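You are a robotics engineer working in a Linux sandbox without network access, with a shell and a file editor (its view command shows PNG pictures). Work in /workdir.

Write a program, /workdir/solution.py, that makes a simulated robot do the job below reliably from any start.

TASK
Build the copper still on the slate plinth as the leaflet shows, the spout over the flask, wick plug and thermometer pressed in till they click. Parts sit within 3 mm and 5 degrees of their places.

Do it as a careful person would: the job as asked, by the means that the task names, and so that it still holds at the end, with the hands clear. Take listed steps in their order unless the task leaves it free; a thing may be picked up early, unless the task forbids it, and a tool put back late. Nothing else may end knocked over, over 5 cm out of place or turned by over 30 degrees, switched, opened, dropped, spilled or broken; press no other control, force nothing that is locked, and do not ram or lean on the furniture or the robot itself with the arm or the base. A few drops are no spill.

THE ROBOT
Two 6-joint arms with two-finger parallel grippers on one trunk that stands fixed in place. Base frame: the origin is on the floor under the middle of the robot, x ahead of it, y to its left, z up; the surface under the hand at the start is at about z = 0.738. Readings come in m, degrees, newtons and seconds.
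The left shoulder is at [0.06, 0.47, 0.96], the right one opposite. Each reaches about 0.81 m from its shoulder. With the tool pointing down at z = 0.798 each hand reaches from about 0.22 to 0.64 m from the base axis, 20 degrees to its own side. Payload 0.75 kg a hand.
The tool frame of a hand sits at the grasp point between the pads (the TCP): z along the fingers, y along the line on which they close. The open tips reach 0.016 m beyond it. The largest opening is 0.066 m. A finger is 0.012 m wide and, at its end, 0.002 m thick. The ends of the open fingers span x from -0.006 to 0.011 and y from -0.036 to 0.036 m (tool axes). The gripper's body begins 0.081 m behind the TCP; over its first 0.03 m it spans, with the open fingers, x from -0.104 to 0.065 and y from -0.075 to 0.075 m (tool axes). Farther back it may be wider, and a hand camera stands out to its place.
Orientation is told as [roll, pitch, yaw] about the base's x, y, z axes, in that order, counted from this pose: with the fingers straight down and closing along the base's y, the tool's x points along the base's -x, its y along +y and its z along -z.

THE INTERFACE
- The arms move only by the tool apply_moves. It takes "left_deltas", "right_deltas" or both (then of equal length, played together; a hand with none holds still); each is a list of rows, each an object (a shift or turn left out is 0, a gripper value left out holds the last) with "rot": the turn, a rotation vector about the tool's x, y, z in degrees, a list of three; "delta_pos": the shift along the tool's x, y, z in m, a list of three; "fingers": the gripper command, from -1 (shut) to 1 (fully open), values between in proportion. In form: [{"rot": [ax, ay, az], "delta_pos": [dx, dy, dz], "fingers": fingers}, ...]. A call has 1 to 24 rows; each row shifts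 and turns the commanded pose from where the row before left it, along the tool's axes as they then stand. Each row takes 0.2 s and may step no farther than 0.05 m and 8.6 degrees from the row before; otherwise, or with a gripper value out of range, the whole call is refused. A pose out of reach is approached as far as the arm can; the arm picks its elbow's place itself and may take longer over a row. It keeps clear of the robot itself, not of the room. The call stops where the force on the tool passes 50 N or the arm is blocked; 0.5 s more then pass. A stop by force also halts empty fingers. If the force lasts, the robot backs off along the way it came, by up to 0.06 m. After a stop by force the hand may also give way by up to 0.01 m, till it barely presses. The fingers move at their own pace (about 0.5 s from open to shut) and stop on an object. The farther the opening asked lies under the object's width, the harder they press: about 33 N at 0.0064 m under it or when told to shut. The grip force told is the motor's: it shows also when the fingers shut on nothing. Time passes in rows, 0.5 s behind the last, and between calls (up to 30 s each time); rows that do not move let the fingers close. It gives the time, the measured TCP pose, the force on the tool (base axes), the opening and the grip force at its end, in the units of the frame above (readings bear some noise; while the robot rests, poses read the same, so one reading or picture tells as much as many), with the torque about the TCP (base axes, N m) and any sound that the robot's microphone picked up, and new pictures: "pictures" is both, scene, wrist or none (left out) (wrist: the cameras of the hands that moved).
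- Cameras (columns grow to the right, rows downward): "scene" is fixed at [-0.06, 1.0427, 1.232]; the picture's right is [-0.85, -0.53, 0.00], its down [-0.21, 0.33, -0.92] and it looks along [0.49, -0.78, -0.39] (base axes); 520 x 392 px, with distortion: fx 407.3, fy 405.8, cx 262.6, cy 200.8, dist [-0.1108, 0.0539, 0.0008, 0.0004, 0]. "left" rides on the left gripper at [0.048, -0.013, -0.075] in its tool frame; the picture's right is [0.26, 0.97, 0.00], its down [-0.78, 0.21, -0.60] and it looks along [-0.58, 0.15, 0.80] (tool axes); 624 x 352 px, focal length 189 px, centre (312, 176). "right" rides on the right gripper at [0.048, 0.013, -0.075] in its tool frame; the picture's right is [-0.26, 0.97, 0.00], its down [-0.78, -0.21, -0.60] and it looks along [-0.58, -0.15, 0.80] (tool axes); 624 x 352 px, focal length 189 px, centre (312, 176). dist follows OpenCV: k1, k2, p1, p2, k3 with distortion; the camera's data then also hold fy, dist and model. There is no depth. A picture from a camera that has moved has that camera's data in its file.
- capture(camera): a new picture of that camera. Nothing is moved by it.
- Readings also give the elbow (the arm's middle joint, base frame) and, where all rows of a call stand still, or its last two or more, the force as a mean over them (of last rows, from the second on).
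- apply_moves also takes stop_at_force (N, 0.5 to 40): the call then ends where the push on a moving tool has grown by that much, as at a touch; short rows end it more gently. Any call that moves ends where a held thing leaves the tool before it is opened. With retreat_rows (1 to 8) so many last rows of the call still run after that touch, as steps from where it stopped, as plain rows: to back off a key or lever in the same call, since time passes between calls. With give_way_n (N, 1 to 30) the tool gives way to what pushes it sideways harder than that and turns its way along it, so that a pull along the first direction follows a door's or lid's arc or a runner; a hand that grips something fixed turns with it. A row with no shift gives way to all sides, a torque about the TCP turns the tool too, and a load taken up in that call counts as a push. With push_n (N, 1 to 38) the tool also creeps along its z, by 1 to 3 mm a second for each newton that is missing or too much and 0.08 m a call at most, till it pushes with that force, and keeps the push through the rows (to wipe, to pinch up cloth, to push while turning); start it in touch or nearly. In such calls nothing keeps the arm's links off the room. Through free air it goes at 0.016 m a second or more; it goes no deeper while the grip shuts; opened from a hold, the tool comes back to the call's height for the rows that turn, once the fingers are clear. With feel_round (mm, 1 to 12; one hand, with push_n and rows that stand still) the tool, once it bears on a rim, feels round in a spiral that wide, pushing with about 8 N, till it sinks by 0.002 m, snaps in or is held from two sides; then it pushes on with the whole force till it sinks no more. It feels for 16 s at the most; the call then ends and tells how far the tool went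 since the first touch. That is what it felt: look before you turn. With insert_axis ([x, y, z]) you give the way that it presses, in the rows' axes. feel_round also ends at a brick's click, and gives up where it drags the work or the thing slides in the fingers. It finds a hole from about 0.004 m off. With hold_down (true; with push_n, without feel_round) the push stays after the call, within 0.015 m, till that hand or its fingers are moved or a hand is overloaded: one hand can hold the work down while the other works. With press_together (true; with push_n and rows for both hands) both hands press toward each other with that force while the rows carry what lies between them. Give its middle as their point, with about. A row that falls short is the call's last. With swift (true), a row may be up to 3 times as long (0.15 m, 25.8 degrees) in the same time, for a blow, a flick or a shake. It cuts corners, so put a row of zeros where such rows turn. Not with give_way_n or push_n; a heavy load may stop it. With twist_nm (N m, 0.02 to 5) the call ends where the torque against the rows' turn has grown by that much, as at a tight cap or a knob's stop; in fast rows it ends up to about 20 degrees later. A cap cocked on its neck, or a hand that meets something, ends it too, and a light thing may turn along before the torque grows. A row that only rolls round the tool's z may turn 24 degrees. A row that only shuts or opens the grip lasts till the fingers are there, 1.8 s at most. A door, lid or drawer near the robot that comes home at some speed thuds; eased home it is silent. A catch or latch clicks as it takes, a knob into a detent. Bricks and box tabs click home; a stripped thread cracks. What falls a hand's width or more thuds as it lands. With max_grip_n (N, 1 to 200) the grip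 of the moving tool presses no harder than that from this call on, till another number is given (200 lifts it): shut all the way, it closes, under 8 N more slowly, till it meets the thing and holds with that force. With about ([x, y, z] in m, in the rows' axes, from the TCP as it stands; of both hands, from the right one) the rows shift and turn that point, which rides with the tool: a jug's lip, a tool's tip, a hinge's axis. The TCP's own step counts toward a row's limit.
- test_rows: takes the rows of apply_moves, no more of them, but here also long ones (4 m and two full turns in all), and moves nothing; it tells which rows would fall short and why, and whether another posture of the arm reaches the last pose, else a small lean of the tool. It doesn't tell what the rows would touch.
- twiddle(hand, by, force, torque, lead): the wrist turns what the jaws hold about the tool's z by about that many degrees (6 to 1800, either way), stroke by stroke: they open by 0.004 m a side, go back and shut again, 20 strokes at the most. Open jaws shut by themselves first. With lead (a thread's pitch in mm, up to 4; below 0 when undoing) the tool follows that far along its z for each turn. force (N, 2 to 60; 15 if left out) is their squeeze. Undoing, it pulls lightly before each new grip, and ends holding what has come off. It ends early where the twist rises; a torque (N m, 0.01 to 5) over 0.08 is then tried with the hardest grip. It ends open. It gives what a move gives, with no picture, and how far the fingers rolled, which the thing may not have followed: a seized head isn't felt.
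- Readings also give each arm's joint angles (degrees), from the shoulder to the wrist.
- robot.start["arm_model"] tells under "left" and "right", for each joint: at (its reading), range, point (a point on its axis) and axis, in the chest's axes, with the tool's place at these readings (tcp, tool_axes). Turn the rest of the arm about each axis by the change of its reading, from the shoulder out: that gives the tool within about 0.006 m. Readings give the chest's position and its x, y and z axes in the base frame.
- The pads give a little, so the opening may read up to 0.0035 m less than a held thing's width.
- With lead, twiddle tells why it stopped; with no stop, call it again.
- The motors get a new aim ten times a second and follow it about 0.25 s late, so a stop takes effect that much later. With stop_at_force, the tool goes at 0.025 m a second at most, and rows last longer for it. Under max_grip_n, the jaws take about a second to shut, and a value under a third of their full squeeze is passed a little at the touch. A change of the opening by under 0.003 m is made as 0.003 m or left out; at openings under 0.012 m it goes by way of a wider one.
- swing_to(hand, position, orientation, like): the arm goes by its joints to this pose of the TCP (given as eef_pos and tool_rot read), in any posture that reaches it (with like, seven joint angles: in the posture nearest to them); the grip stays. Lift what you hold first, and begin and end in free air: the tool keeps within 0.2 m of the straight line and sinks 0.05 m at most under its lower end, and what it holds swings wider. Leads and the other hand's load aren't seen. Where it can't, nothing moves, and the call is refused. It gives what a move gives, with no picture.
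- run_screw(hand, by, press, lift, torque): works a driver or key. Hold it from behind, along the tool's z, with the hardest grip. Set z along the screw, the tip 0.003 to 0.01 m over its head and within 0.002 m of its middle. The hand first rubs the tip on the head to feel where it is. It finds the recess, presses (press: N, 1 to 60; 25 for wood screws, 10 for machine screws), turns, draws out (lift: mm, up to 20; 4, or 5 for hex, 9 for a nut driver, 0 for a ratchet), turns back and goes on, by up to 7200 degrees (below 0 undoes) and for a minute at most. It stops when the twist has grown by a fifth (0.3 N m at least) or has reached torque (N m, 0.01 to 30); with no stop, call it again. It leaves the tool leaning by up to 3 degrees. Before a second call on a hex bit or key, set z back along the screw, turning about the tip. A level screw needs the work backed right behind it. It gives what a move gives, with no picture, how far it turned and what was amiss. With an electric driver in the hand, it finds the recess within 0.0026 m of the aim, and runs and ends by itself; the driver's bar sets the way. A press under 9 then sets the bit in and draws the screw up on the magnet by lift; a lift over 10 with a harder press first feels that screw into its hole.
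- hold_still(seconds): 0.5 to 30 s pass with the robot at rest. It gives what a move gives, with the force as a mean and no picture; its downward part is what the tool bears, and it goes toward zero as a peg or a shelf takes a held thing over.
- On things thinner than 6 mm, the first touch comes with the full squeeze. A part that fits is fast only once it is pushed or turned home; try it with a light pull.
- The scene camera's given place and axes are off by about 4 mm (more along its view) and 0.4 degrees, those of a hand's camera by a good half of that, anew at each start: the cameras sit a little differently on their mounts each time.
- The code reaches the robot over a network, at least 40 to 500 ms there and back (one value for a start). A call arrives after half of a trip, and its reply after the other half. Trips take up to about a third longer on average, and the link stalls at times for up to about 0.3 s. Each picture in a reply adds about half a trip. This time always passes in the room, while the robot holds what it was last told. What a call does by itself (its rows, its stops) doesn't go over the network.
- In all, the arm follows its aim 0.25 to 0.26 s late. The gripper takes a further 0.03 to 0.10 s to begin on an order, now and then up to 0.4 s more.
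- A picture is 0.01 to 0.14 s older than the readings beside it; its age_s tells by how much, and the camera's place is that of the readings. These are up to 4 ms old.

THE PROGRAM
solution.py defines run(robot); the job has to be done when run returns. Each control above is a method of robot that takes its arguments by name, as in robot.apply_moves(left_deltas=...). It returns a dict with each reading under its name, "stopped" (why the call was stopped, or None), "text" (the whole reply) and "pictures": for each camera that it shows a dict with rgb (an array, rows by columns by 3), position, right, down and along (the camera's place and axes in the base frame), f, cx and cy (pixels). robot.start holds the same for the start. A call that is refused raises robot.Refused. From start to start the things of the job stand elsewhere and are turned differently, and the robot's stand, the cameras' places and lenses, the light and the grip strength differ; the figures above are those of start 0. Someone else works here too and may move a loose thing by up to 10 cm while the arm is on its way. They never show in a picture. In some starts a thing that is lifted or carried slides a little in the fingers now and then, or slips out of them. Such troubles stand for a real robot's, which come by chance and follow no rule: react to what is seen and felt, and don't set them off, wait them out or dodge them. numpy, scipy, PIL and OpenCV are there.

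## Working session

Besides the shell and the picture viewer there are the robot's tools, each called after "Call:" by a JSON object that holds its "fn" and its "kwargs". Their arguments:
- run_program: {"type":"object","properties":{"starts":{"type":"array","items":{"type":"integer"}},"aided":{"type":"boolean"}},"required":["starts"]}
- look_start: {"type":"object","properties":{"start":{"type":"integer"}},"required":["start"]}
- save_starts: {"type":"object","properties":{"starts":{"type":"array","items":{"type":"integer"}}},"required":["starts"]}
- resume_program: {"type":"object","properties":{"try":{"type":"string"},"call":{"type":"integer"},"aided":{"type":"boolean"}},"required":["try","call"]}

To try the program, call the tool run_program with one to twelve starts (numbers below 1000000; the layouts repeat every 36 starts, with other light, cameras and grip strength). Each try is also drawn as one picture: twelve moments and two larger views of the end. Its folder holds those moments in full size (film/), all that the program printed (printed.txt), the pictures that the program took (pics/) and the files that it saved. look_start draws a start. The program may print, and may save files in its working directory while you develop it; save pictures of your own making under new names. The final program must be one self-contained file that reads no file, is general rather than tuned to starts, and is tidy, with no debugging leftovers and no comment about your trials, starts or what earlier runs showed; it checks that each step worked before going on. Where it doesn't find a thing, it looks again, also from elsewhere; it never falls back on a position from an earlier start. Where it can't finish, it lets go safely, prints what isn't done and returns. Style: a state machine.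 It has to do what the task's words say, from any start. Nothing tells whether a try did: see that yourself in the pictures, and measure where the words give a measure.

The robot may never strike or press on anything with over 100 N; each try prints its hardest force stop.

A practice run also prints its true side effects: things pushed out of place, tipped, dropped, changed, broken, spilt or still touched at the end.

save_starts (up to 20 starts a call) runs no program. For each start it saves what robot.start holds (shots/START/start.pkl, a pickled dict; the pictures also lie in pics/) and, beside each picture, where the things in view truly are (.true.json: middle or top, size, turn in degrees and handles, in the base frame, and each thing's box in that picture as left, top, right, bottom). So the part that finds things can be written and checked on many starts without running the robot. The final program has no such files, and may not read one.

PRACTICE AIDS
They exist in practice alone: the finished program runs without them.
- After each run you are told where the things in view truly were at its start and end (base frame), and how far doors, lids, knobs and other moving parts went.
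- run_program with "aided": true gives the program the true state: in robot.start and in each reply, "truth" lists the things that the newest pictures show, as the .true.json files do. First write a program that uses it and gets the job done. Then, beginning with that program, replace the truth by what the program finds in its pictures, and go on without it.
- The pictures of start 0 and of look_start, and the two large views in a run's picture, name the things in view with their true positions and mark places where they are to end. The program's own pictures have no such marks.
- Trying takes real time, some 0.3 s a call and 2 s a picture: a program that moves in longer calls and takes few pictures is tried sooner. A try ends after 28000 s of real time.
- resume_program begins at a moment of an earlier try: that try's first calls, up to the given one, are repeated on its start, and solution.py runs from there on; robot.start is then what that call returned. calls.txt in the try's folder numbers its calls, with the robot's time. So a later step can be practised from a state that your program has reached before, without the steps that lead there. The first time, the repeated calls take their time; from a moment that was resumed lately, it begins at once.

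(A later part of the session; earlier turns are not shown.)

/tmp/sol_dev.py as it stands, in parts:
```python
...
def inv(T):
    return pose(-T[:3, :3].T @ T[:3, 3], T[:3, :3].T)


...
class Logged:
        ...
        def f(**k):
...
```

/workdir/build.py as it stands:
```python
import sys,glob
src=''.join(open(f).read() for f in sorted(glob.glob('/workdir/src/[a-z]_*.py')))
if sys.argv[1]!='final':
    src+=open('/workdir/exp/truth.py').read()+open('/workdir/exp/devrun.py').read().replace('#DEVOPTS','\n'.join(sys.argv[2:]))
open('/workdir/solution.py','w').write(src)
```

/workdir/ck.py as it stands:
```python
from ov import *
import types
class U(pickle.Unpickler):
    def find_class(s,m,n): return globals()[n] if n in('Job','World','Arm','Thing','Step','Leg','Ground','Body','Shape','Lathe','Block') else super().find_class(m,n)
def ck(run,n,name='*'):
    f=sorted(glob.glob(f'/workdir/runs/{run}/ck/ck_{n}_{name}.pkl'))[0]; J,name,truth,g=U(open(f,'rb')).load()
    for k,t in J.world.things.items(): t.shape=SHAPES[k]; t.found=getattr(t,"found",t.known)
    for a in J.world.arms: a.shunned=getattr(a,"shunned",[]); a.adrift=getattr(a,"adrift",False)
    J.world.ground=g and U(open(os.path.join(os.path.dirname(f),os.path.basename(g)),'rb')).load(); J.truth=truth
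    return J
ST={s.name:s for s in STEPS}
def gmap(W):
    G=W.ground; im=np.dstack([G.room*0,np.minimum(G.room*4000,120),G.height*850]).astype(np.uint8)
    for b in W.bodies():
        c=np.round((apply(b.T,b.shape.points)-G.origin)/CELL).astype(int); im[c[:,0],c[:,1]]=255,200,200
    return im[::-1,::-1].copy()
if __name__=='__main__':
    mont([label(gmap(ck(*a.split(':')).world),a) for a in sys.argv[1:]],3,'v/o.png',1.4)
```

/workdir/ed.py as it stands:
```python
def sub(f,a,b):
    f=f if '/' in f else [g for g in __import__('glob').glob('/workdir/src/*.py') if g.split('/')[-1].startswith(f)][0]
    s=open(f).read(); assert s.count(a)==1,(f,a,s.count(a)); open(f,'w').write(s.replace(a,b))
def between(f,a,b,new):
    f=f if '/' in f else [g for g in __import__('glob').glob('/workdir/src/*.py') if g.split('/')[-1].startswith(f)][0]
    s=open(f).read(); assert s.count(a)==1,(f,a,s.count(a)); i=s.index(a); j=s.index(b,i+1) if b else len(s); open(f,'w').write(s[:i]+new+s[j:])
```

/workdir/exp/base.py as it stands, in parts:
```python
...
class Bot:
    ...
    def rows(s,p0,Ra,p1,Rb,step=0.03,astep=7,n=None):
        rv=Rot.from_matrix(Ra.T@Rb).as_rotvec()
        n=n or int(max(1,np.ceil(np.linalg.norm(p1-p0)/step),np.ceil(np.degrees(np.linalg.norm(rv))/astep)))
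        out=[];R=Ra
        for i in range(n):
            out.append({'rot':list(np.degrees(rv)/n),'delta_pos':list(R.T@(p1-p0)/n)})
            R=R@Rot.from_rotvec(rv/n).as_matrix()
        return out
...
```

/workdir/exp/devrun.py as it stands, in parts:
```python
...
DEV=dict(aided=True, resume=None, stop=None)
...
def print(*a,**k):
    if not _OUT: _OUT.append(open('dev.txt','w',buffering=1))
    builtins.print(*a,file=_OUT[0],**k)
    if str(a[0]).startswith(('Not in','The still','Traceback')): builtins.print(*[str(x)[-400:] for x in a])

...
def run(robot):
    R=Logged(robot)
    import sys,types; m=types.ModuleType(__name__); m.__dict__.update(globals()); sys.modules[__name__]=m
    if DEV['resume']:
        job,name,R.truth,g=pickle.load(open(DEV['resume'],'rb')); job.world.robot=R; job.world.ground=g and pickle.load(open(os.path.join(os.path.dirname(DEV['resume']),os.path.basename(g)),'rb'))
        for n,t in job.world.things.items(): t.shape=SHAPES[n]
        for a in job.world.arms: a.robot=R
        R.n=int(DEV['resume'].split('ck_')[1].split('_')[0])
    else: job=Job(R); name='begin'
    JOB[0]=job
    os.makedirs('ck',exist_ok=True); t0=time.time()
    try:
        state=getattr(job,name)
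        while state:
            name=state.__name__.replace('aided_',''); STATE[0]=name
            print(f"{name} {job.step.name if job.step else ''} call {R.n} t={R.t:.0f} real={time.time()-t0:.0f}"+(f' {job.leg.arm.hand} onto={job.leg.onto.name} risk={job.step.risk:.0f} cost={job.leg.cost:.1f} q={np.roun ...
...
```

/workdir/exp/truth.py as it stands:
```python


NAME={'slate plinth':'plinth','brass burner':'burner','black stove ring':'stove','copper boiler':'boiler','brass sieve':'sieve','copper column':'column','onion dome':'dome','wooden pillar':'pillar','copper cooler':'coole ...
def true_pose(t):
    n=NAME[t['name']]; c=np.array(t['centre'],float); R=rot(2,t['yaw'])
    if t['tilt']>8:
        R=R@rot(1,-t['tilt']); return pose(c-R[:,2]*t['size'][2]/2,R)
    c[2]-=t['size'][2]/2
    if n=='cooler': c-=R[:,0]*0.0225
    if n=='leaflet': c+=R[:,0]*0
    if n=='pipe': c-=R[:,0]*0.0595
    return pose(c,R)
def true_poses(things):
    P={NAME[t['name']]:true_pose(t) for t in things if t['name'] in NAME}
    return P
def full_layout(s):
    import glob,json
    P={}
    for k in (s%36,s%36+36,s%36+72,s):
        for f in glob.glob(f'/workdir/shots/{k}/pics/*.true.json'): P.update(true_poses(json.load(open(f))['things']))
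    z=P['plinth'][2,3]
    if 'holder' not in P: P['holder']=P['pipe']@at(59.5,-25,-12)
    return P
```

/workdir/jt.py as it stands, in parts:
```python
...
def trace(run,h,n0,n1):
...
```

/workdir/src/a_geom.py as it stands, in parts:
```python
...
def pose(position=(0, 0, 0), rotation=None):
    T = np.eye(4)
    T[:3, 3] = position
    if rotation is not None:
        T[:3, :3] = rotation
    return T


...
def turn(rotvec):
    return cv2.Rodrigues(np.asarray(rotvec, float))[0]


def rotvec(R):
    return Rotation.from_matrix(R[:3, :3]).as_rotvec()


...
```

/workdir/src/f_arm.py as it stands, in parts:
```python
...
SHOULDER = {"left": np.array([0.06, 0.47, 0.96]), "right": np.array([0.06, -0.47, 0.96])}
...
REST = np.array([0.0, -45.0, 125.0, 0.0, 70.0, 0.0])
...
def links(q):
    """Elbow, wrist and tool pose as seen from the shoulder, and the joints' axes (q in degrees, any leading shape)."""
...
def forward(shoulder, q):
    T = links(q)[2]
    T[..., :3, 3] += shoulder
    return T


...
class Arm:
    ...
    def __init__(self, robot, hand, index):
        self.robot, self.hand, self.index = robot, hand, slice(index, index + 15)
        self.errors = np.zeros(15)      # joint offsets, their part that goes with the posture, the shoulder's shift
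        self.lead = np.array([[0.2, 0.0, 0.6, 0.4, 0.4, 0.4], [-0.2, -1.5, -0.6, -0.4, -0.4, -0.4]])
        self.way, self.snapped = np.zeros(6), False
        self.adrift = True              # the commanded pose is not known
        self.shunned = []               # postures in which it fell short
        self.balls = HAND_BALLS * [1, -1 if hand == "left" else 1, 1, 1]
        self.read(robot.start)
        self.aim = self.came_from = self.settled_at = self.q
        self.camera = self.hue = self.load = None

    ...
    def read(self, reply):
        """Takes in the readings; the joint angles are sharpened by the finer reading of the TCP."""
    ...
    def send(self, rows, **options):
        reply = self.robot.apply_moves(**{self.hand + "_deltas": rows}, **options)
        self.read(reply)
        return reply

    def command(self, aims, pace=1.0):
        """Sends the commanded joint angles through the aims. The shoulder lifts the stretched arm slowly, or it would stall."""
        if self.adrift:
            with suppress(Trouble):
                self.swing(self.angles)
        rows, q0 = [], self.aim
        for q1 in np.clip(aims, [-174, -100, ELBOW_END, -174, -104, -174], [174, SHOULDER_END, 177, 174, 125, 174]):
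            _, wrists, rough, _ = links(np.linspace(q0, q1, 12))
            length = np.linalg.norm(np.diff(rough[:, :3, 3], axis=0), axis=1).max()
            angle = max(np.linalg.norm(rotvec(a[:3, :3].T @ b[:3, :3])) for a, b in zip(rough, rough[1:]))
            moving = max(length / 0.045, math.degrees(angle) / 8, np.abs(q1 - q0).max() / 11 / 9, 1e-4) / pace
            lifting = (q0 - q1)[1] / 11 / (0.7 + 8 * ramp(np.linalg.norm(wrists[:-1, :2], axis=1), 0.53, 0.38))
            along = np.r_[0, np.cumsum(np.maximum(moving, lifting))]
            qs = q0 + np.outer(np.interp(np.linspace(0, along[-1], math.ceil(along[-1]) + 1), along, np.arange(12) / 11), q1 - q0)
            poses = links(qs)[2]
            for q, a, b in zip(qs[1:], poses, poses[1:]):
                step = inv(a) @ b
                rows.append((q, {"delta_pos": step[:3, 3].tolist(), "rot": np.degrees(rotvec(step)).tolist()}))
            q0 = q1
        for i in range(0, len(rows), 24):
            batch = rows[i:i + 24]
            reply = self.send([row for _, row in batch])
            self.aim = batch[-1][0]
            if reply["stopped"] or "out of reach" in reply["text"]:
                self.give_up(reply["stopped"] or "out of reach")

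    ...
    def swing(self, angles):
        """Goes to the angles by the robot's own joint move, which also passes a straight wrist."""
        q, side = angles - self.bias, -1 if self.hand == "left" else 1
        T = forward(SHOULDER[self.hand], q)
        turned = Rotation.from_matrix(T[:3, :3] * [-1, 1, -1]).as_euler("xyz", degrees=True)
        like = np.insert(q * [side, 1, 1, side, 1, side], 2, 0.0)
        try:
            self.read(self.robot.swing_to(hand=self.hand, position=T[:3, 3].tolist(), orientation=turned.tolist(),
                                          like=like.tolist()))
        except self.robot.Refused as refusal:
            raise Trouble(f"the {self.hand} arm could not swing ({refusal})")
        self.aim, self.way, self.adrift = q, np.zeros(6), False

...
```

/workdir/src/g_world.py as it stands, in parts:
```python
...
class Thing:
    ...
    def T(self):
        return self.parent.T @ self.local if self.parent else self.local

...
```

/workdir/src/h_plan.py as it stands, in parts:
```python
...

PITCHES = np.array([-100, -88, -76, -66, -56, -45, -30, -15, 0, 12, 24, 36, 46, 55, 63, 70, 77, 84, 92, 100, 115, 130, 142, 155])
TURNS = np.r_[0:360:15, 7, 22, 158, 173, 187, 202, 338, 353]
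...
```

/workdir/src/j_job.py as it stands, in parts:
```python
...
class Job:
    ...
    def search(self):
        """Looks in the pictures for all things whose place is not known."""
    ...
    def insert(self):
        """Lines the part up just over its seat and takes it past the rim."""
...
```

```bash
cd /workdir && cat > jq.py <<'E'
# jq.py RUN l|r from to [step]
from jt import *
np.set_printoptions(precision=1)
run,h,a,b=sys.argv[1],sys.argv[2],int(sys.argv[3]),int(sys.argv[4]); stp=int(sys.argv[5]) if len(sys.argv)>5 else 1
n0=max(int(f.split('_')[1]) for f in os.listdir(f'runs/{run}/ck') if f.startswith('ck') and int(f.split('_')[1])<a)
L={n:(name,k,r) for n,name,k,r in pickle.load(open(f'runs/{run}/log.pkl','rb'))}
H={'l':'left','r':'right'}[h]
for i,(n,q,d,t) in enumerate(x for x in trace(run,h,n0,b) if x[0]>=a):
    if i%stp==0: print(n,L[n][0][:2],len(L[n][1].get(H+'_deltas',[])),' '.join(f'{x:.1f}' for x in q),'| lead',' '.join(f'{x:.1f}' for x in d),'| Nm',' '.join(f'{x:.1f}' for x in t[[1,2,4]]))
E
python jq.py 031_start81 r 1307 1347; grep "^approach ther" runs/031_start81/dev.txt; python - <<'E'
import os,sys; os.chdir('/workdir'); sys.path.insert(0,'.')
from ck import *
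J=ck('031_start81',1311); a=J.leg.arm; print(J.leg.place-a.bias,a.bias,a.lead)
E
```

```text
1307 ap 6 16.3 35.7 94.6 -45.2 37.4 -95.3 | lead 0.3 -1.6 -1.3 1.1 1.5 -1.1 | Nm 1.3 -0.4 -0.6
1308 ap 1 16.3 35.6 94.6 -45.2 37.5 -95.3 | lead 0.3 -1.5 -1.3 1.1 1.5 -1.0 | Nm 0.5 -1.2 -0.8
1309 ap 12 48.3 25.2 48.1 -21.1 81.9 -145.4 | lead -0.2 0.3 -4.6 0.5 1.9 -0.7 | Nm 1.6 1.1 0.2
1310 ap 3 47.1 37.5 36.1 -21.3 81.1 -145.6 | lead -0.1 2.5 -6.7 0.1 2.6 -0.7 | Nm 1.0 1.9 1.8
1311 ap 1 47.1 37.7 35.9 -21.3 81.1 -145.6 | lead -0.1 2.4 -6.5 0.1 2.6 -0.7 | Nm 0.8 1.8 1.8
1315 ap 6 47.2 37.3 43.1 -22.2 75.1 -143.7 | lead -0.3 2.6 -4.1 0.8 2.5 -0.8 | Nm -7.6 -4.2 -0.5
1316 ap 4 47.2 37.3 42.9 -22.1 76.1 -143.1 | lead -0.2 1.1 -5.4 0.5 2.5 -0.9 | Nm 1.4 1.1 0.4
1317 ap 2 47.2 38.4 40.9 -21.6 77.1 -143.6 | lead -0.5 1.5 -3.7 0.7 1.4 -0.9 | Nm -1.7 0.5 1.6
1318 ap 4 46.9 37.3 42.3 -21.3 76.2 -143.7 | lead -0.4 0.1 -4.7 0.3 2.0 -0.7 | Nm 0.7 -0.6 -1.2
1319 ap 2 46.9 37.2 43.1 -21.4 75.3 -143.7 | lead -0.2 2.3 -6.0 0.3 2.9 -0.8 | Nm -0.6 -0.6 -0.3
1320 ap 3 47.0 37.2 43.2 -21.6 75.5 -143.6 | lead -0.3 1.1 -5.1 0.4 2.5 -0.7 | Nm -1.1 -0.7 -0.3
1321 ap 2 46.9 36.7 43.8 -21.6 75.5 -143.5 | lead -0.2 1.6 -5.6 0.5 2.3 -0.7 | Nm 1.1 1.9 1.4
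1322 ap 2 47.0 36.9 43.7 -21.6 75.3 -143.4 | lead -0.2 2.6 -5.6 0.4 2.6 -0.8 | Nm -1.7 0.3 1.3
1323 ap 2 47.0 37.1 43.3 -21.7 75.5 -143.4 | lead -0.2 2.3 -4.8 0.5 2.2 -0.8 | Nm -2.8 -0.4 1.1
1324 ap 3 47.0 36.9 43.3 -21.5 75.9 -143.6 | lead -0.2 1.8 -5.0 0.3 2.0 -0.6 | Nm 1.0 2.0 1.7
1325 ap 2 47.0 37.6 42.4 -21.5 76.1 -143.6 | lead -0.2 2.2 -4.6 0.4 2.0 -0.8 | Nm -2.0 0.3 1.5
1326 ap 2 47.0 37.6 42.5 -21.7 75.8 -143.4 | lead -0.2 1.8 -5.1 0.4 2.5 -0.8 | Nm -0.9 -0.9 -0.6
1327 ap 2 47.0 37.4 42.7 -21.8 76.1 -143.0 | lead -0.2 1.9 -5.1 0.5 2.2 -1.2 | Nm 0.2 1.5 1.6
1328 ap 1 47.0 37.5 42.7 -21.8 76.2 -143.0 | lead -0.2 1.9 -5.1 0.5 2.1 -1.2 | Nm -0.2 1.2 1.4
1330 ap 3 47.0 37.1 43.4 -21.7 75.5 -143.1 | lead -0.4 1.5 -5.0 0.6 2.1 -1.2 | Nm 0.7 0.8 0.6
1331 ap 4 47.0 36.8 44.0 -21.9 74.8 -143.1 | lead -0.3 2.9 -4.0 0.7 2.9 -0.9 | Nm -6.9 -4.0 -0.7
1332 ap 1 47.0 36.9 44.0 -21.9 74.9 -143.2 | lead -0.3 2.9 -4.0 0.6 2.8 -0.9 | Nm -7.7 -4.5 -0.8
1334 ap 2 47.0 37.5 42.7 -22.0 75.3 -143.1 | lead -0.2 2.4 -3.7 0.7 1.9 -0.7 | Nm -5.0 -1.7 0.9
1335 ap 2 47.0 37.6 42.6 -22.0 75.4 -143.1 | lead -0.2 1.9 -4.2 0.8 2.1 -0.9 | Nm -5.3 -3.3 -0.7
1336 ap 2 47.0 37.2 43.4 -22.0 74.9 -143.1 | lead -0.2 1.5 -4.2 0.6 2.1 -0.5 | Nm -3.2 -2.5 -1.0
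1337 ap 2 47.0 36.8 44.2 -22.1 74.0 -142.4 | lead -0.2 1.5 -4.2 0.7 2.3 -0.9 | Nm -4.5 -3.6 -1.4
1338 ap 2 47.0 36.8 44.3 -22.1 74.0 -142.8 | lead -0.2 2.0 -4.2 0.6 2.2 -0.9 | Nm -2.7 -1.9 -0.6
1339 ap 2 47.0 36.7 44.3 -22.1 74.0 -142.6 | lead -0.2 2.0 -4.3 0.6 2.2 -0.8 | Nm -3.5 -1.6 0.1
1340 ap 2 47.0 36.8 44.2 -22.1 74.1 -142.6 | lead -0.2 1.9 -4.1 0.6 2.1 -0.9 | Nm -1.7 0.1 1.0
1341 ap 2 47.0 36.8 44.2 -22.0 74.1 -142.6 | lead -0.2 1.2 -3.5 0.6 1.6 -0.9 | Nm -2.8 -2.6 -1.3
1342 ap 2 47.0 36.7 44.6 -22.1 73.6 -142.7 | lead -0.2 1.2 -3.8 0.7 1.7 -0.8 | Nm -3.1 -2.0 -0.5
1343 ap 2 46.9 36.8 44.3 -21.7 73.9 -142.9 | lead -0.1 1.8 -3.8 0.2 1.7 -0.4 | Nm -1.8 0.2 1.2
1344 ap 2 46.9 37.0 43.8 -21.7 74.2 -143.0 | lead -0.1 1.6 -3.7 0.5 1.5 -0.7 | Nm -1.2 0.6 1.4
1345 ap 2 46.9 36.9 44.2 -21.8 73.5 -142.8 | lead -0.1 1.8 -4.5 0.5 2.4 -1.0 | Nm -4.9 -3.8 -1.5
1346 ap 2 46.9 36.8 44.4 -22.0 73.3 -142.7 | lead -0.2 2.4 -3.7 0.6 2.0 -1.0 | Nm -5.6 -2.4 0.4
1347 ap 1 47.0 36.8 44.5 -22.0 73.1 -142.7 | lead -0.2 2.6 -3.7 0.7 2.3 -1.0 | Nm -6.8 -4.5 -1.2
approach thermometer call 1287 t=2065 real=2117 right onto=pipe risk=0 cost=2.6 q=[ 15.  40.  95. -45.  35. -90.]
[  46.93   36.85   46.19  -21.82   72.1  -142.32] [-1.16 -0.07 -0.17  4.36  1.1  -0.49] [[-0.05  1.98 -1.29  0.59  2.2  -0.77]
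 [-0.1  -0.27 -3.44  0.17  0.97 -0.78]]
```

```bash
cd /workdir && cat > z.py <<'E'
from jt import *
np.set_printoptions(precision=1)
for run,h in (('031_start81','r'),('030_start80','l')):
  L={n:(name,k,r) for n,name,k,r in pickle.load(open(f'runs/{run}/log.pkl','rb'))}; H={'l':'left','r':'right'}[h]
  D=[]
  for n,q,d,t in trace(run,h,0,1500):
    A,B=forward(SHOULDER[H],q+d),forward(SHOULDER[H],q)
    D.append(np.r_[n,(A-B)[:3,3]*1e3,np.degrees(rotvec(A@inv(B)))])
  print(run,'swings',[n for n in L if L[n][0]=='swing_to' and L[n][1]['hand']==H])
  D=np.array(D)
  for i in range(0,len(D),60): print(int(D[i,0]),np.nanmedian(D[i:i+60,1:],axis=0))
E
python z.py
```

```text
031_start81 swings [7]
5 [ 3.5  0.2  8.2  0.3 -1.1 -0. ]
87 [ 4.6  3.6 14.1  1.1 -1.1 -0. ]
183 [ 5.4  3.3 19.8  0.7 -1.7  0.1]
256 [ 5.   3.1 13.2  0.5 -1.4 -0. ]
352 [ 3.8  2.8 10.3  0.5 -1.  -0.2]
417 [ 3.8  3.8  9.6  0.6 -0.7 -0.1]
481 [ 4.1  2.9 11.7  1.  -0.9 -0.2]
610 [ 3.5  2.7 10.7  0.7 -0.9 -0.1]
730 [ 3.8  4.  18.9  1.3 -1.   0.1]
805 [ 3.5  2.1 12.9  0.9 -1.  -0.2]
874 [ 4.2  3.1 14.7  0.7 -1.2 -0.1]
950 [ 3.7  3.5 20.5  1.  -1.6 -0. ]
1019 [ 3.5  4.2 18.8  0.9 -1.3 -0.1]
1087 [ 3.2  3.  16.9  1.  -1.   0. ]
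1155 [ 3.4  2.4 17.   1.1 -1.  -0. ]
1226 [ 3.1  2.6 12.5  0.8 -0.5  0. ]
1295 [ 3.9  2.8  8.8  0.3 -0.1 -0.1]
1362 [ 1.8  3.9  6.   0.4  0.3 -0.1]
1428 [ 3.1  2.7  4.7  0.4  0.2 -0.2]
1495 [ 2.9  2.5 15.3  1.  -0.9 -0.2]
030_start80 swings [1]
1 [ 1.2 -3.3  7.7 -0.8 -0.9  0. ]
104 [ 2.  -0.2  9.9 -1.  -0.9  0.2]
301 [ 5.3 -1.  12.6 -1.1 -1.2  0.5]
392 [ 3.5  0.7  9.9 -0.7 -1.1  0.6]
469 [ 1.9  1.  11.4 -0.9 -1.1  0.7]
538 [ 1.6  1.5 16.6 -1.2 -1.5  0.7]
610 [ 1.2  2.   7.4 -0.6 -1.   0.7]
737 [ 2.4  1.   7.4 -1.  -0.8  0.8]
874 [-0.2  3.2  6.3 -0.8 -1.1  0.9]
977 [-2.   3.6  5.8 -0.3 -1.1  0.8]
1058 [-2.   3.6  7.  -0.7 -1.1  0.8]
```

```bash
cd /workdir && cat > z.py <<'E'
from jt import *
f=lambda v:' '.join(f'{x:.1f}' for x in v)
for run,h in (('031_start81','r'),('031_start93','r'),('030_start80','l')):
  L={n:(name,k,r) for n,name,k,r in pickle.load(open(f'runs/{run}/log.pkl','rb'))}; H={'l':'left','r':'right'}[h]
  print(run,'swings',[n for n in L if L[n][0]=='swing_to' and L[n][1]['hand']==H],'stops',[n for n in L if L[n][2]['stopped']])
  last=-9
  for n,q,d,t in trace(run,h,0,1550):
    A,B=forward(SHOULDER[H],q+d),forward(SHOULDER[H],q)
    if np.abs(q-REST).max()<9 and n>last+30 or L[n][0]=='swing_to': print(n,L[n][0][:2],f(d),'|',f((A-B)[:3,3]*1e3)); last=n if L[n][0]!='swing_to' else -99
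E
python z.py
```

```text
031_start81 swings [7] stops []
7 sw -0.0 -0.2 -0.0 -0.0 0.0 0.0 | -0.1 -0.3 1.4
8 ap -0.1 -0.4 -0.3 0.1 -0.0 0.1 | -0.4 -0.1 3.4
52 ap 0.7 -0.4 -0.2 -0.4 -0.3 0.9 | 0.2 1.4 3.2
88 ap 0.2 -0.7 -0.1 -0.1 0.0 0.4 | -1.4 0.7 3.3
322 ap -0.3 -0.3 -0.4 0.3 0.1 0.2 | -0.3 -0.1 3.9
368 ap 0.8 -0.3 -0.9 -0.3 0.6 0.8 | -0.8 2.0 6.4
493 ap 0.5 0.1 -0.6 -0.5 0.1 0.7 | 1.2 0.2 4.1
527 ap 0.3 0.3 -1.0 -0.1 0.3 0.3 | 1.7 0.5 5.2
576 ap 0.9 -0.1 -0.9 -0.7 0.6 1.1 | -0.0 1.8 5.9
627 ap 0.2 0.4 -1.7 -0.0 0.7 0.1 | 2.3 0.7 8.8
1529 ap 1.9 0.7 -1.3 -1.2 0.4 2.0 | 3.3 3.4 5.4
031_start93 swings [7, 544] stops [543, 879]
7 sw 0.0 -0.2 -0.1 -0.0 0.0 0.0 | -0.1 0.0 2.1
8 ap -0.4 -0.5 -0.2 0.3 -0.1 -0.3 | -0.3 -0.6 3.1
52 ap 0.3 -0.9 -0.2 -0.1 -0.2 0.4 | -1.2 0.8 5.6
544 sw -0.0 -0.4 -0.1 0.3 0.0 -0.1 | 0.6 1.2 4.8
548 ap -0.1 -0.8 0.3 -0.4 0.1 0.4 | -2.9 -1.8 0.8
592 ap 0.6 -0.8 -0.9 -0.2 0.1 0.7 | -0.6 1.6 8.8
648 ap -1.0 -0.3 -0.7 0.1 0.6 -0.5 | -1.2 -3.4 4.9
723 ap -0.3 -0.2 -0.8 -0.1 1.0 -0.2 | -2.1 -1.2 4.0
866 ap -0.7 0.2 -0.3 0.1 0.2 -0.3 | 0.3 -2.2 0.7
906 ap -0.6 0.3 -0.5 -0.0 0.2 -0.3 | 1.3 -2.1 1.8
937 ap -1.8 -0.3 0.2 0.6 0.3 -1.8 | -2.0 -4.8 -0.8
987 ap 0.0 0.4 -1.1 -0.4 0.2 0.9 | 2.5 -1.4 6.0
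1031 ap 0.1 0.0 -0.8 -0.4 0.1 0.1 | 1.3 -0.9 5.1
030_start80 swings [1] stops [274]
1 sw 0.0 -0.3 -0.1 -0.0 0.1 0.0 | -0.3 0.4 2.1
4 ap 0.7 -0.6 -0.0 -0.4 -0.3 0.8 | -0.5 1.5 2.7
64 ap -0.1 -0.2 -0.3 0.0 -0.2 -0.0 | 0.7 -0.2 3.4
114 ap 0.1 -0.8 0.2 0.1 0.2 -0.1 | -2.8 0.5 1.7
167 ap 0.8 -0.7 -0.0 -0.3 0.2 0.6 | -2.3 1.9 2.6
213 ap 0.7 -0.4 -0.2 -0.0 0.2 0.6 | -1.2 2.6 2.4
263 ap 0.1 -0.7 0.1 0.5 -0.2 -0.4 | -1.3 1.9 2.4
301 ap 0.8 -1.2 -0.5 0.1 0.2 0.2 | -2.3 3.5 7.4
661 ap -0.4 -1.8 0.7 0.8 -0.1 -1.2 | -5.5 1.1 2.0
716 ap -0.4 -1.7 0.6 0.6 0.6 -1.7 | -6.8 1.3 2.2
765 ap -0.4 -1.7 0.6 0.8 0.2 -1.5 | -5.8 0.9 2.0
883 ap -0.3 -1.7 0.2 1.0 0.3 -1.4 | -5.5 2.0 5.0
938 ap 0.2 -1.8 -0.1 0.7 0.5 -1.1 | -5.6 2.9 7.1
995 ap 0.2 -2.1 0.4 0.6 0.2 -0.4 | -6.4 2.7 4.9
1060 ap -0.2 -2.1 0.2 0.8 0.7 -1.0 | -7.5 2.0 5.8
1095 ap -0.1 -2.2 0.8 1.2 0.5 -0.9 | -8.2 3.3 1.7
```

```bash
cd /workdir && sed -n 100,101p runs/031_start81/calls.txt | cut -c1-300; cat > z.py <<'E'
from ck import *
f=lambda v:' '.join(f'{x:.1f}' for x in v)
def trace(run,h,rp,rr):
    L=pickle.load(open(f'runs/{run}/log.pkl','rb')); a=ck(run,0).world.arms[h=='r']; T=forward(SHOULDER[a.hand],a.aim); a.snapped=False
    for n,name,k,r in L:
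        if (a.hand+'_deltas' in k or k.get('hand')==a.hand):
            for row in k.get(a.hand+'_deltas',[]): T=T@pose(np.round(row.get('delta_pos',[0,0,0]),rp),turn(np.radians(np.round(row.get('rot',[0,0,0]),rr))))
            if name=='swing_to': T=pose(k['position'],Rotation.from_euler("xyz",k['orientation'],degrees=True).as_matrix()*[-1,1,-1])
            B=pose(r[a.hand+'_eef_pos'],Rotation.from_euler("xyz",r[a.hand+'_tool_rot'],degrees=True).as_matrix()*[-1,1,-1])
            yield n,np.r_[(T-B)[:3,3]*1e3,np.degrees(rotvec(T@inv(B)))],B[2,3]
            if r['stopped']: T=B
for run,h in (('031_start81','r'),('030_start80','l')):
  for rp,rr in ((9,9),(4,9),(4,2),(4,1),(5,2),(9,1)):
    D=list(trace(run,h,rp,rr)); print(run,rp,rr,D[-1][0],f(D[-1][1]),'|',f(np.median([d[1] for d in D[-150:]],axis=0)))
E
python z.py
```

```text
100 243.3 s apply_moves
101 245.5 s apply_moves
031_start81 9 9 1529 3.3 3.4 5.4 -0.1 -0.2 -0.1 | 2.7 3.5 6.3 0.4 0.1 -0.1
031_start81 4 9 1529 0.5 0.8 4.9 -0.1 -0.2 -0.1 | 0.3 1.1 6.0 0.4 0.1 -0.1
031_start81 4 2 1529 -0.0 -1.0 1.7 0.0 -0.6 0.1 | -0.8 -0.0 5.5 0.5 -0.3 -0.0
031_start81 4 1 1529 33.2 -29.6 -18.0 3.2 -1.5 5.1 | -4.5 -7.1 12.6 3.7 -0.5 5.0
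031_start81 5 2 1529 2.7 1.1 2.0 0.0 -0.6 0.1 | 1.7 1.9 5.6 0.5 -0.3 -0.0
031_start81 9 1 1529 35.8 -26.9 -17.5 3.2 -1.5 5.1 | -2.1 -4.4 12.9 3.7 -0.5 5.0
030_start80 9 9 1095 -8.2 3.4 1.7 0.7 -0.8 0.8 | -1.2 3.3 6.2 -0.6 -1.1 0.8
030_start80 4 9 1095 -3.6 1.8 3.1 0.7 -0.8 0.8 | 2.6 1.9 7.3 -0.6 -1.1 0.8
030_start80 4 2 1095 -1.4 2.6 2.2 0.5 -0.8 0.6 | 4.3 2.1 7.4 -0.7 -1.1 0.6
030_start80 4 1 1095 -16.0 -12.5 15.2 3.0 -0.9 3.7 | 0.1 1.3 13.6 1.3 -2.2 1.4
030_start80 5 2 1095 -5.9 4.1 0.6 0.5 -0.8 0.6 | 0.8 3.2 6.1 -0.7 -1.1 0.6
030_start80 9 1 1095 -20.5 -10.9 13.8 3.0 -0.9 3.7 | -2.7 2.5 12.5 1.3 -2.2 1.4
```

```bash
cd /workdir && cat > z.py <<'E'
from ck import *
f=lambda v:' '.join(f'{x:.2f}' for x in v)
runs=[os.path.basename(r) for r in sorted(glob.glob('runs/029_*')+glob.glob('runs/03[01]_*'))]
LL={r:pickle.load(open(f'runs/{r}/log.pkl','rb')) for r in runs}
def trace(run,hand,fp,fr):
    T=None; cnt=0
    for n,name,k,r in LL[run]:
        if (hand+'_deltas' in k or k.get('hand')==hand):
            if name=='swing_to': T=pose(k['position'],Rotation.from_euler("xyz",k['orientation'],degrees=True).as_matrix()*[-1,1,-1]); cnt=0
            if T is None: continue
            for row in k.get(hand+'_deltas',[]): T=T@pose(fp(np.array(row.get('delta_pos',[0,0,0.]))),turn(np.radians(fr(np.array(row.get('rot',[0,0,0.])))))); cnt+=1
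            B=pose(r[hand+'_eef_pos'],Rotation.from_euler("xyz",r[hand+'_tool_rot'],degrees=True).as_matrix()*[-1,1,-1])
            if r['stopped'] or 'out of reach' in r['text']: T=None; continue
            q=np.array(r[hand+'_joint angles'])[[0,1,3,4,5,6]]
            if np.abs(q-REST).max()<9 and cnt>800 and len(k.get(hand+'_deltas',[]))>1: yield np.r_[(T-B)[:3,3]*1e3,np.degrees(rotvec(T@inv(B)))]
R=lambda d:(lambda v:np.round(v,d))
for tag,fp,fr in (('none',R(9),R(9)),('4,9',R(4),R(9)),('4,2',R(4),R(2)),('4,3',R(4),R(3)),('5,2',R(5),R(2)),('4,rad4',R(4),lambda v:np.degrees(np.round(np.radians(v),4)))):
    D=np.array([d for run in runs for h in('left','right') for d in trace(run,h,fp,fr)]); print(tag,len(D),f(D.std(0)),'|',f(D.mean(0)))
E
python z.py
```

```text
none 137 2.81 2.06 2.85 0.31 0.41 0.36 | -1.26 0.12 2.06 -0.00 -0.52 0.11
4,9 137 2.35 1.64 2.62 0.31 0.41 0.36 | -1.10 -0.07 2.29 -0.00 -0.52 0.11
4,2 137 1.87 1.55 2.40 0.30 0.39 0.31 | -1.14 0.13 1.88 -0.01 -0.56 0.07
4,3 137 2.34 1.64 2.63 0.31 0.41 0.36 | -1.12 -0.08 2.29 -0.00 -0.52 0.11
5,2 137 2.26 2.02 2.66 0.30 0.39 0.31 | -1.31 0.30 1.60 -0.01 -0.56 0.07
4,rad4 137 2.40 1.69 2.59 0.32 0.41 0.35 | -1.15 -0.17 2.18 0.02 -0.54 0.13
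```

```bash
cd /workdir && cat > e.py <<'E'
from ed import *
sub('f_',"""        rows, q0 = [], self.aim
""","""        rows, q0, told = [], self.aim, links(self.aim)[2] @ self.rounding
""")
between('f_',"""            poses = links(qs)[2]
""","""            if reply["stopped"]""","""            for q, T in zip(qs[1:], links(qs[1:])[2]):
                step = inv(told) @ T
                shift, turning = step[:3, 3].round(4), np.degrees(rotvec(step)).round(2)
                told = told @ pose(shift, turn(np.radians(turning)))
                rows.append((q, inv(T) @ told, {"delta_pos": shift.tolist(), "rot": turning.tolist()}))
            q0 = q1
        for i in range(0, len(rows), 24):
            batch = rows[i:i + 24]
            reply = self.send([row for _, _, row in batch])
            self.aim, self.rounding, _ = batch[-1]
""")
sub('f_',"""        self.shunned = []  ""","""        self.rounding = np.eye(4)       # by what the rounded rows have left the commanded pose off the aim
        self.shunned = []  """)
sub('f_',"self.aim, self.way, self.adrift = q, np.zeros(6), False","self.aim, self.rounding, self.way, self.adrift = q, np.eye(4), np.zeros(6), False")
sub('h_','PITCHES = np.array([-100,','PITCHES = np.array([-115, -100,')
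E
python e.py; sed -i 's/a.adrift=getattr(a,"adrift",False)/a.adrift=getattr(a,"adrift",False); a.rounding=getattr(a,"rounding",np.eye(4))/' ck.py; cat st.py | cut -c1-200 | head -30; python st.py 031_start104 031_start80 031_start81 031_start86 030_start88 030_start91 029_start75 029_start77 029_start78 029_start79 2>&1 | tail -20; python t19.py dome 120 3 4 5
```

```text
import re,glob,sys,numpy as np
np.set_printoptions(precision=2,suppress=True)
D={}
for p in sys.argv[1:]:
  for f in glob.glob(f'runs/{p}*/dev.txt'):
    for l in open(f):
        if l.startswith('   true seat') and ' pl ' in l and ' est ' in l:
            v=[[float(x) for x in g.split()] for g in re.findall(r'\[([^\]]*)\]',l)]
            if np.abs(v[2]).max()<4: D.setdefault(l.split()[2],[]).append(np.r_[v[1],v[2],v[3]])
for k,v in D.items():
    v=np.array(v); print(k,len(v),'seat',v[:,:3].mean(0),'pl',v[:,3:6].mean(0),v[:,3:6].std(0),'max %.1f'%np.linalg.norm(v[:,3:5],axis=1).max(),'est-pl',(v[:,6:]-v[:,3:6]).mean(0),(v[:,6:]-v[:,3:6]).s
burn 10 seat [ 0.38 -0.29  0.2 ] pl [ 0.38 -0.29  0.2 ] [0.63 0.33 0.46] max 1.4 est-pl [-0.52  0.2  -0.14] [0.6  0.64 0.49]
flas 11 seat [-0.14 -0.15  0.23] pl [-0.14 -0.15  0.23] [0.51 0.53 0.45] max 1.5 est-pl [ 0.28 -0.2  -0.16] [0.52 0.53 0.43]
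pill 10 seat [ 0.06 -0.06  0.2 ] pl [ 0.06 -0.06  0.2 ] [0.48 0.52 0.46] max 1.1 est-pl [-0.08 -0.13 -0.15] [0.27 0.56 0.45]
wick 21 seat [-0.04 -0.05  0.48] pl [0.05 0.15 0.69] [0.6  0.84 0.79] max 2.7 est-pl [-0.57 -0.13 -0.3 ] [0.87 1.12 1.05]
stov 10 seat [ 0.45 -0.06  0.1 ] pl [ 0.45 -0.06  0.1 ] [0.64 0.56 0.49] max 1.4 est-pl [-0.57 -0.02 -0.05] [0.51 0.5  0.49]
boil 10 seat [0.18 0.09 0.  ] pl [ 0.72 -0.02  0.1 ] [1.03 0.69 0.49] max 2.2 est-pl [-0.41 -0.02  0.45] [0.75 0.54 0.45]
siev 10 seat [-0.15 -0.02 -0.1 ] pl [0.51 0.08 0.  ] [0.96 0.91 0.  ] max 2.0 est-pl [-0.25 -0.06  1.15] [0.59 0.64 0.54]
colu 10 seat [-0.26  0.06  0.  ] pl [ 0.38 -0.06  0.1 ] [0.73 1.05 0.49] max 2.5 est-pl [-0.34 -0.05  0.98] [0.58 0.68 0.63]
dome 11 seat [-0.18 -0.05  0.09] pl [ 0.51 -0.37  0.14] [0.96 1.14 0.48] max 2.4 est-pl [-0.5   0.    1.35] [0.54 0.77 0.55]
cool 10 seat [ 0.24  0.36 -0.3 ] pl [ 0.23  0.56 -0.2 ] [0.9  0.62 0.  ] max 1.9 est-pl [-0.18 -0.46  0.79] [0.7  0.42 0.25]
coil 11 seat [-0.25 -0.36  0.82] pl [0.06 0.15 0.62] [0.91 1.4  0.39] max 2.6 est-pl [ 0.48 -0.09 -0.16] [0.87 0.86 0.47]
pipe 13 seat [-0.15 -0.25 -0.38] pl [ 0.18 -0.64 -0.19] [0.81 1.65 0.46] max 3.3 est-pl [-0.43 -0.1   2.23] [0.65 0.88 1.15]
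ther 14 seat [ 0.5   0.15 -0.07] pl [ 0.99  0.54 -0.36] [1.03 1.1  0.35] max 3.1 est-pl [-0.71 -0.49  2.19] [0.92 1.14 1.72]
3 L FAIL[dome [0.32 0.2  0.77] PICK l487:floor2 r8:floor-5] L 33s
4 L L FAIL[dome [0.3  0.23 0.78] PICK l522:dome-1 r4:platf-48] 23s
5 L_R L FAIL[dome [0.3  0.43 0.79] PICK l428:platf-3 r-] 33s
```

```bash
cd /workdir && python - <<'E'
from ed import *
sub('/workdir/exp/devrun.py',"""        for a in job.world.arms: a.robot=R
        R.n=int""","""        for a in job.world.arms: a.robot=R; a.rounding=getattr(a,'rounding',np.eye(4)); a.adrift|=DEV.get('resync',False)
        R.n=int""")
E
python build.py dev "DEV['resume']='/workdir/runs/031_start93/ck/ck_943_choose.pkl'" "DEV['resync']=True"; python -c "import solution"; sed -n 942,944p runs/031_start93/calls.txt; grep "^choose dome call 943" runs/031_start93/dev.txt; df -h . | tail -1
```

```text
942 1469.3 s apply_moves
943 1470.1 s apply_moves
944 1485.0 s apply_moves
choose dome call 943 t=1470 real=1257
/dev/vda        252G   12G   70G  14% /
```

Call:
{"fn": "resume_program", "kwargs": {"try": "031_start93", "call": 943, "aided": true}}

```text
start 93: the program ran to its end; ended at 2244 s after 468 calls; force stops 0; side effects: none; picture: runs/032_start93/film.png
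truly, at the start (base frame, m): slate plinth middle [0.632, -0.08, 0.754], turned -157.0 degrees; brass burner middle [0.276, 0.138, 0.755], turned -159.0 degrees; black stove ring middle [0.364, 0.069, 0.77], turned 76.0 degrees; copper boiler middle [0.516, 0.304, 0.781], turned 16.0 degrees; brass sieve middle [0.389, 0.286, 0.758], turned -45.0 degrees; copper column middle [0.304, -0.131, 0.766], turned -170.0 degrees; onion dome middle [0.296, 0.318, 0.773], turned 106.0 degrees; wooden pillar middle [0.282, -0.262, 0.782], turned -172.0 degrees; copper cooler middle [0.307, -0.487, 0.782], turned -119.0 degrees; cooling coil middle [0.368, -0.275, 0.788], turned -27.0 degrees; receiving flask middle [0.68, -0.398, 0.772], turned 36.0 degrees; swan neck pipe middle [0.506, -0.432, 0.794], turned -101.0 degrees; wick plug middle [0.422, -0.054, 0.75], turned 160.0 degrees; round thermometer middle [0.356, -0.39, 0.754], turned -57.0 degrees; knurled spindle middle [0.414, 0.417, 0.791], turned -92.0 degrees; black hand wheel middle [0.329, 0.427, 0.757], turned -92.0 degrees
truly, at the end (base frame, m): slate plinth middle [0.595, -0.097, 0.754], turned 177.0 degrees; brass burner middle [0.681, -0.101, 0.775], turned 124.0 degrees; black stove ring middle [0.679, -0.101, 0.79], turned 27.0 degrees; copper boiler middle [0.679, -0.101, 0.851], turned -64.0 degrees; copper column middle [0.68, -0.1, 0.906], turned 92.0 degrees; onion dome middle [0.68, -0.1, 0.953], turned 143.0 degrees; wooden pillar middle [0.56, -0.095, 0.802], turned 63.0 degrees; copper cooler middle [0.537, -0.094, 0.876], turned 179.0 degrees; cooling coil middle [0.561, -0.094, 0.893], turned -106.0 degrees; receiving flask middle [0.488, -0.093, 0.792], turned 75.0 degrees; swan neck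 pipe middle [0.621, -0.097, 0.972], turned 177.0 degrees; wick plug middle [0.681, -0.101, 0.794], turned -142.0 degrees; knurled spindle middle [0.414, 0.417, 0.791], turned -92.0 degrees; black thumb nut middle [0.331, 0.505, 0.758], turned -92.0 degrees; black hand wheel middle [0.329, 0.427, 0.757], turned -92.0 degrees; brass spacer middle [0.416, 0.492, 0.771], turned -92.0 degrees
Not in place: thermometer
```

```bash
cd /workdir && ./ds.sh 032_start93 | sed -E 's/ t0 s[01]\.[0-9] p[01]\.[0-9] e[01]\.[0-9]//g'; grep -n "^approach ther\|TROUBLE" runs/032_start93/dev.txt | cut -c1-160
```

```text
== 032_start93

dome@943L>tc11 | dome@968Rc6 | cool@1027Rc4 | coil@1074Rc2 | pipe@1137Rc7 retr@1177 | ther@1208Rc6 thud1246 stray thermometer [ 1. 4.9 -0.5] 15 t49 s119.4z-258 p120.9 e1.3 <TROUBLE 1251 check the thermometer has not stayed where it was put> surv@1253 no-ther insp@1299 stray thermometer [ -7.3 0.4 -14.2] 4 insp@1308 stray thermometer [ -6.9 1. -14.4] 3 <TROUBLE 1319 choose no grip takes the thermometer to its place> surv@1319 <TROUBLE 1366 choose no grip takes the thermometer to its place> surv@1366 <TROUBLE 1411 choose no grip takes the thermometer to its place> <Not in place: thermometer>
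175:approach thermometer call 1208 t=1876 real=491 right onto=pipe risk=0 cost=6.5 q=[ 40.  42. 109. -41.  76. 157.]
210:TROUBLE 1251 check the thermometer has not stayed where it was put
264:TROUBLE 1319 choose no grip takes the thermometer to its place
295:TROUBLE 1366 choose no grip takes the thermometer to its place
325:TROUBLE 1411 choose no grip takes the thermometer to its place
```

```bash
cd /workdir && sed -n 175,210p runs/032_start93/dev.txt | sed -E 's/ +/ /g' | cut -c1-230; python jq.py 032_start93 r 1226 1246 2
```

```text
approach thermometer call 1208 t=1876 real=491 right onto=pipe risk=0 cost=6.5 q=[ 40. 42. 109. -41. 76. 157.]
 travel l 1 -> [ -1. -45. 124. 0. 70. -1.] off [-1. 0.2 -0.5 0.2 0.1 -1.4]
 travel r 3 -> [ 40. 35. 111. -40. 79. 155.] off [ 0.2 -0.6 0.3 0. 0. 0.3]
 look 1215 r 0.2s ther(0.54,125,2) ther(0.54,124,1) | err vs plin [ 0.5 -1.8 0.4] tilt 0.1/[0]
grasp thermometer call 1215 t=1906 real=505
 look 1217 r 0.1s ther(0.6,119,3) | err vs plin [ 0.5 -1.9 0.4] tilt 0.1/[0]
 settle 0x [0.8 0.1 0.1] [-0.1 -0. -0.1]
 settle 1x [ 0.1 0.7 -0.2] [-0.2 -0. 0.1]
lift thermometer call 1220 t=1912 real=508
 look 1222 r 0.1s ther(0.64,83,3) ther(0.67,80,1) | err vs plin [ 1.5 -1.5 -0.1] tilt 1.2/[0]
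carry thermometer call 1222 t=1914 real=511
 travel r 2 -> [31. 49. 27. -0. 48. 0.] off [ 0.1 -1.3 2.2 -0.1 -0.8 0.3]
 look 1225 r 0.1s pipe(0.75,89,1) ther(0.59,82,1) ther(0.6,84,0) | err vs pipe [-1.8 -0.5 2. ] tilt 0.4/[1]
align thermometer call 1225 t=1922 real=519
 travel l 1 -> [-29. 35. 60. -58. 39. 45.] off [-0.1 0.2 -0.7 0.8 0.3 -0.4]
 look 1228 l 0.1s pipe(0.64,149,2) | err vs pipe [-2.6 -0.8 2. ] tilt 0.4/[1]
 settle 0x [ 1.1 -0.2 0.1] [ 0.2 -0.2 -0.3]
 look 1230 r 0.1s pipe(0.67,154,2) ther(0.53,83,1) ther(0.5,82,0) | err vs pipe [-1.4 -0.9 1.9] tilt 0.4/[1]
 look 1231 l 0.1s pipe(0.64,151,1) | err vs pipe [-1.4 -0.9 1.9] tilt 0.4/[1]
insert thermometer call 1231 t=1930 real=544
 look 1234 r 0.1s pipe(0.61,162,2) ther(0.55,78,1) ther(0.57,78,0) | err vs pipe [ 0.6 -0.2 0.9] tilt 0.5/[1]
 look 1235 l 0.1s pipe(0.61,158,2) | err vs pipe [ 0.6 -0.2 0.9] tilt 0.5/[1]
 settle 4x [0.2 0.3 0.8] [ 0.4 -0.4 -0.1]
 sink 1243 True -0.5,-0.4,15.7(F-0.6) -0.1,0.0,11.2(o0.02 F1.6) 0.2,0.0,10.8(o0.24 F3.5) 0.9,0.6,10.3(o0.29 F5.4) 1.2,0.7,10.1(o0.51 F6.1)
press thermometer call 1243 t=1942 real=580
 push 1244 at [1.5 0.4 9. ] F 8.4 7.6
release thermometer call 1244 t=1943 real=584
 SOUND 1246 ['heard: thud']
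check thermometer call 1247 t=1948 real=595
 look 1248 r 0.1s ther(0.19,114,7) pipe(0.72,76,2) | err vs pipe [-79.2 -89.5 264.5] tilt 0.2/[49]
 look 1249 l 0.1s pipe(0.62,156,2) ther(0.03,58,2) | err vs pipe [-79.2 -89.6 264.5] tilt 0.1/[49]
 stray thermometer [ 1. 4.9 -0.5] 15
 true seat ther [49] [ -74.2 -93.6 -258.4] pl [ -74.7 -95. -257.9] est [-1.3 0.1 7.7]
 look 1250 r 0.1s ther(0.26,117,1) pipe(0.83,36,1) | err vs pipe [-78.1 -84.7 264. ] tilt 14.4/[49]
 look 1251 l 0.1s pipe(0.63,153,2) ther(0.03,54,0) | err vs pipe [-78.1 -84.7 264. ] tilt 14.4/[49]
TROUBLE 1251 check the thermometer has not stayed where it was put
1229 ap 6 30.7 48.3 33.3 -0.1 44.6 -0.6 | lead -0.1 -1.6 0.4 0.0 -0.9 -0.0 | Nm -0.8 -1.2 -0.9
1232 ap 2 30.7 48.1 35.1 -0.4 43.5 -0.2 | lead -0.1 -2.0 0.3 -0.3 -0.9 0.1 | Nm -0.5 -1.5 -1.3
1234 ap 1 30.7 48.1 35.5 -0.4 42.7 -0.3 | lead -0.1 -0.1 -0.7 -0.1 0.2 0.1 | Nm -2.4 -1.2 -0.2
1237 ap 2 30.7 48.3 34.6 -0.3 43.6 0.0 | lead -0.1 -2.4 0.0 0.2 -0.6 -0.4 | Nm 1.3 0.3 -0.3
1239 ap 2 30.7 47.9 35.0 -0.5 43.4 -0.4 | lead -0.1 -2.3 -0.6 0.3 -0.3 -0.2 | Nm 0.4 -1.3 -1.5
1241 ap 1 30.7 48.2 35.3 -0.3 43.0 -0.4 | lead -0.1 0.0 -0.6 -0.0 0.0 -0.1 | Nm -2.5 -0.9 0.1
1243 ap 1 30.7 48.4 35.1 -0.3 42.7 -0.4 | lead -0.1 0.3 -0.4 -0.0 0.3 -0.1 | Nm -4.4 -2.3 -0.4
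1245 ap 3 30.6 49.0 33.8 0.0 43.8 -0.6 | lead -0.1 -1.4 0.2 -0.2 -0.8 0.1 | Nm -0.4 0.3 0.5
```

```bash
cd /workdir && cat > z.py <<'E'
import re,glob
for part in ('thermometer','wick'):
  o=[]
  for f in sorted(glob.glob('runs/02[5-9]*/dev.txt')+glob.glob('runs/03*/dev.txt')):
    L=open(f).read().split('\n'); s=[]
    for i,l in enumerate(L):
        if l.startswith('press '+part):
            z=re.findall(r',(-?[\d.]+)\(',L[i-1])[-1]; j=i+1; p=''
            while L[j].startswith(' '):
                m=re.search(r'push \d+ at \[.* (\S+?) *\] F (\S+)',L[j])
                if m: p=f'>{float(m[1]):.1f}F{float(m[2]):.0f}'
                j+=1
            s.append(z+p+('R' if L[j].startswith('retry') else ''))
    if s: o.append(f.split('/')[1][9:]+': '+' '.join(s))
  print(part,' | '.join(o))
E
python z.py
```

```text
thermometer 72: 0.5>0.1F31 | 73: 9.6>-5.0F29 | 75: 5.4>0.7F29 | 77: 9.5>-1.6F37 | 78: 6.7>0.4F28 | 79: 9.2>-0.6F36 | 88: 7.5>-25.4F14 | 91: 6.8>0.5F39 | 93: 9.9>2.9F17 | 104: 9.3>5.1F12 | 80: 6.3>5.0F12 | 81: 12.5R 12.7R 14.2R 13.8R 12.9R 13.2R 5.9 | 86: 10.2>8.7F10 | 93: 10.1>9.0F8
wick 72: 6.6>6.4F12R 6.4>5.7F11R 6.0>5.5F12 5.8>-1.2F37 | 73: 4.5>-0.2F28 | 75: 5.7>0.9F32 | 78: 7.2>-0.6F34 | 79: 6.7>-1.2F38 | 75: 5.9>0.6F35 | 77: 6.4>5.8F11R 7.5>-2.2F33 | 78: 6.9>0.6F36 | 79: 7.2>-0.7F37 | 104: 6.3>0.3F32 | 80: 6.3>5.7F10R | 88: 5.2>0.3F30 | 91: 5.3>0.0F27 | 93: 6.5>0.4F31 | 104: 5.6>0.3F31 | 80: 6.2>1.2F18 | 81: 6.0>-0.6F12 | 86: 5.7>0.4F15 | 93: 5.5>0.5F11
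```

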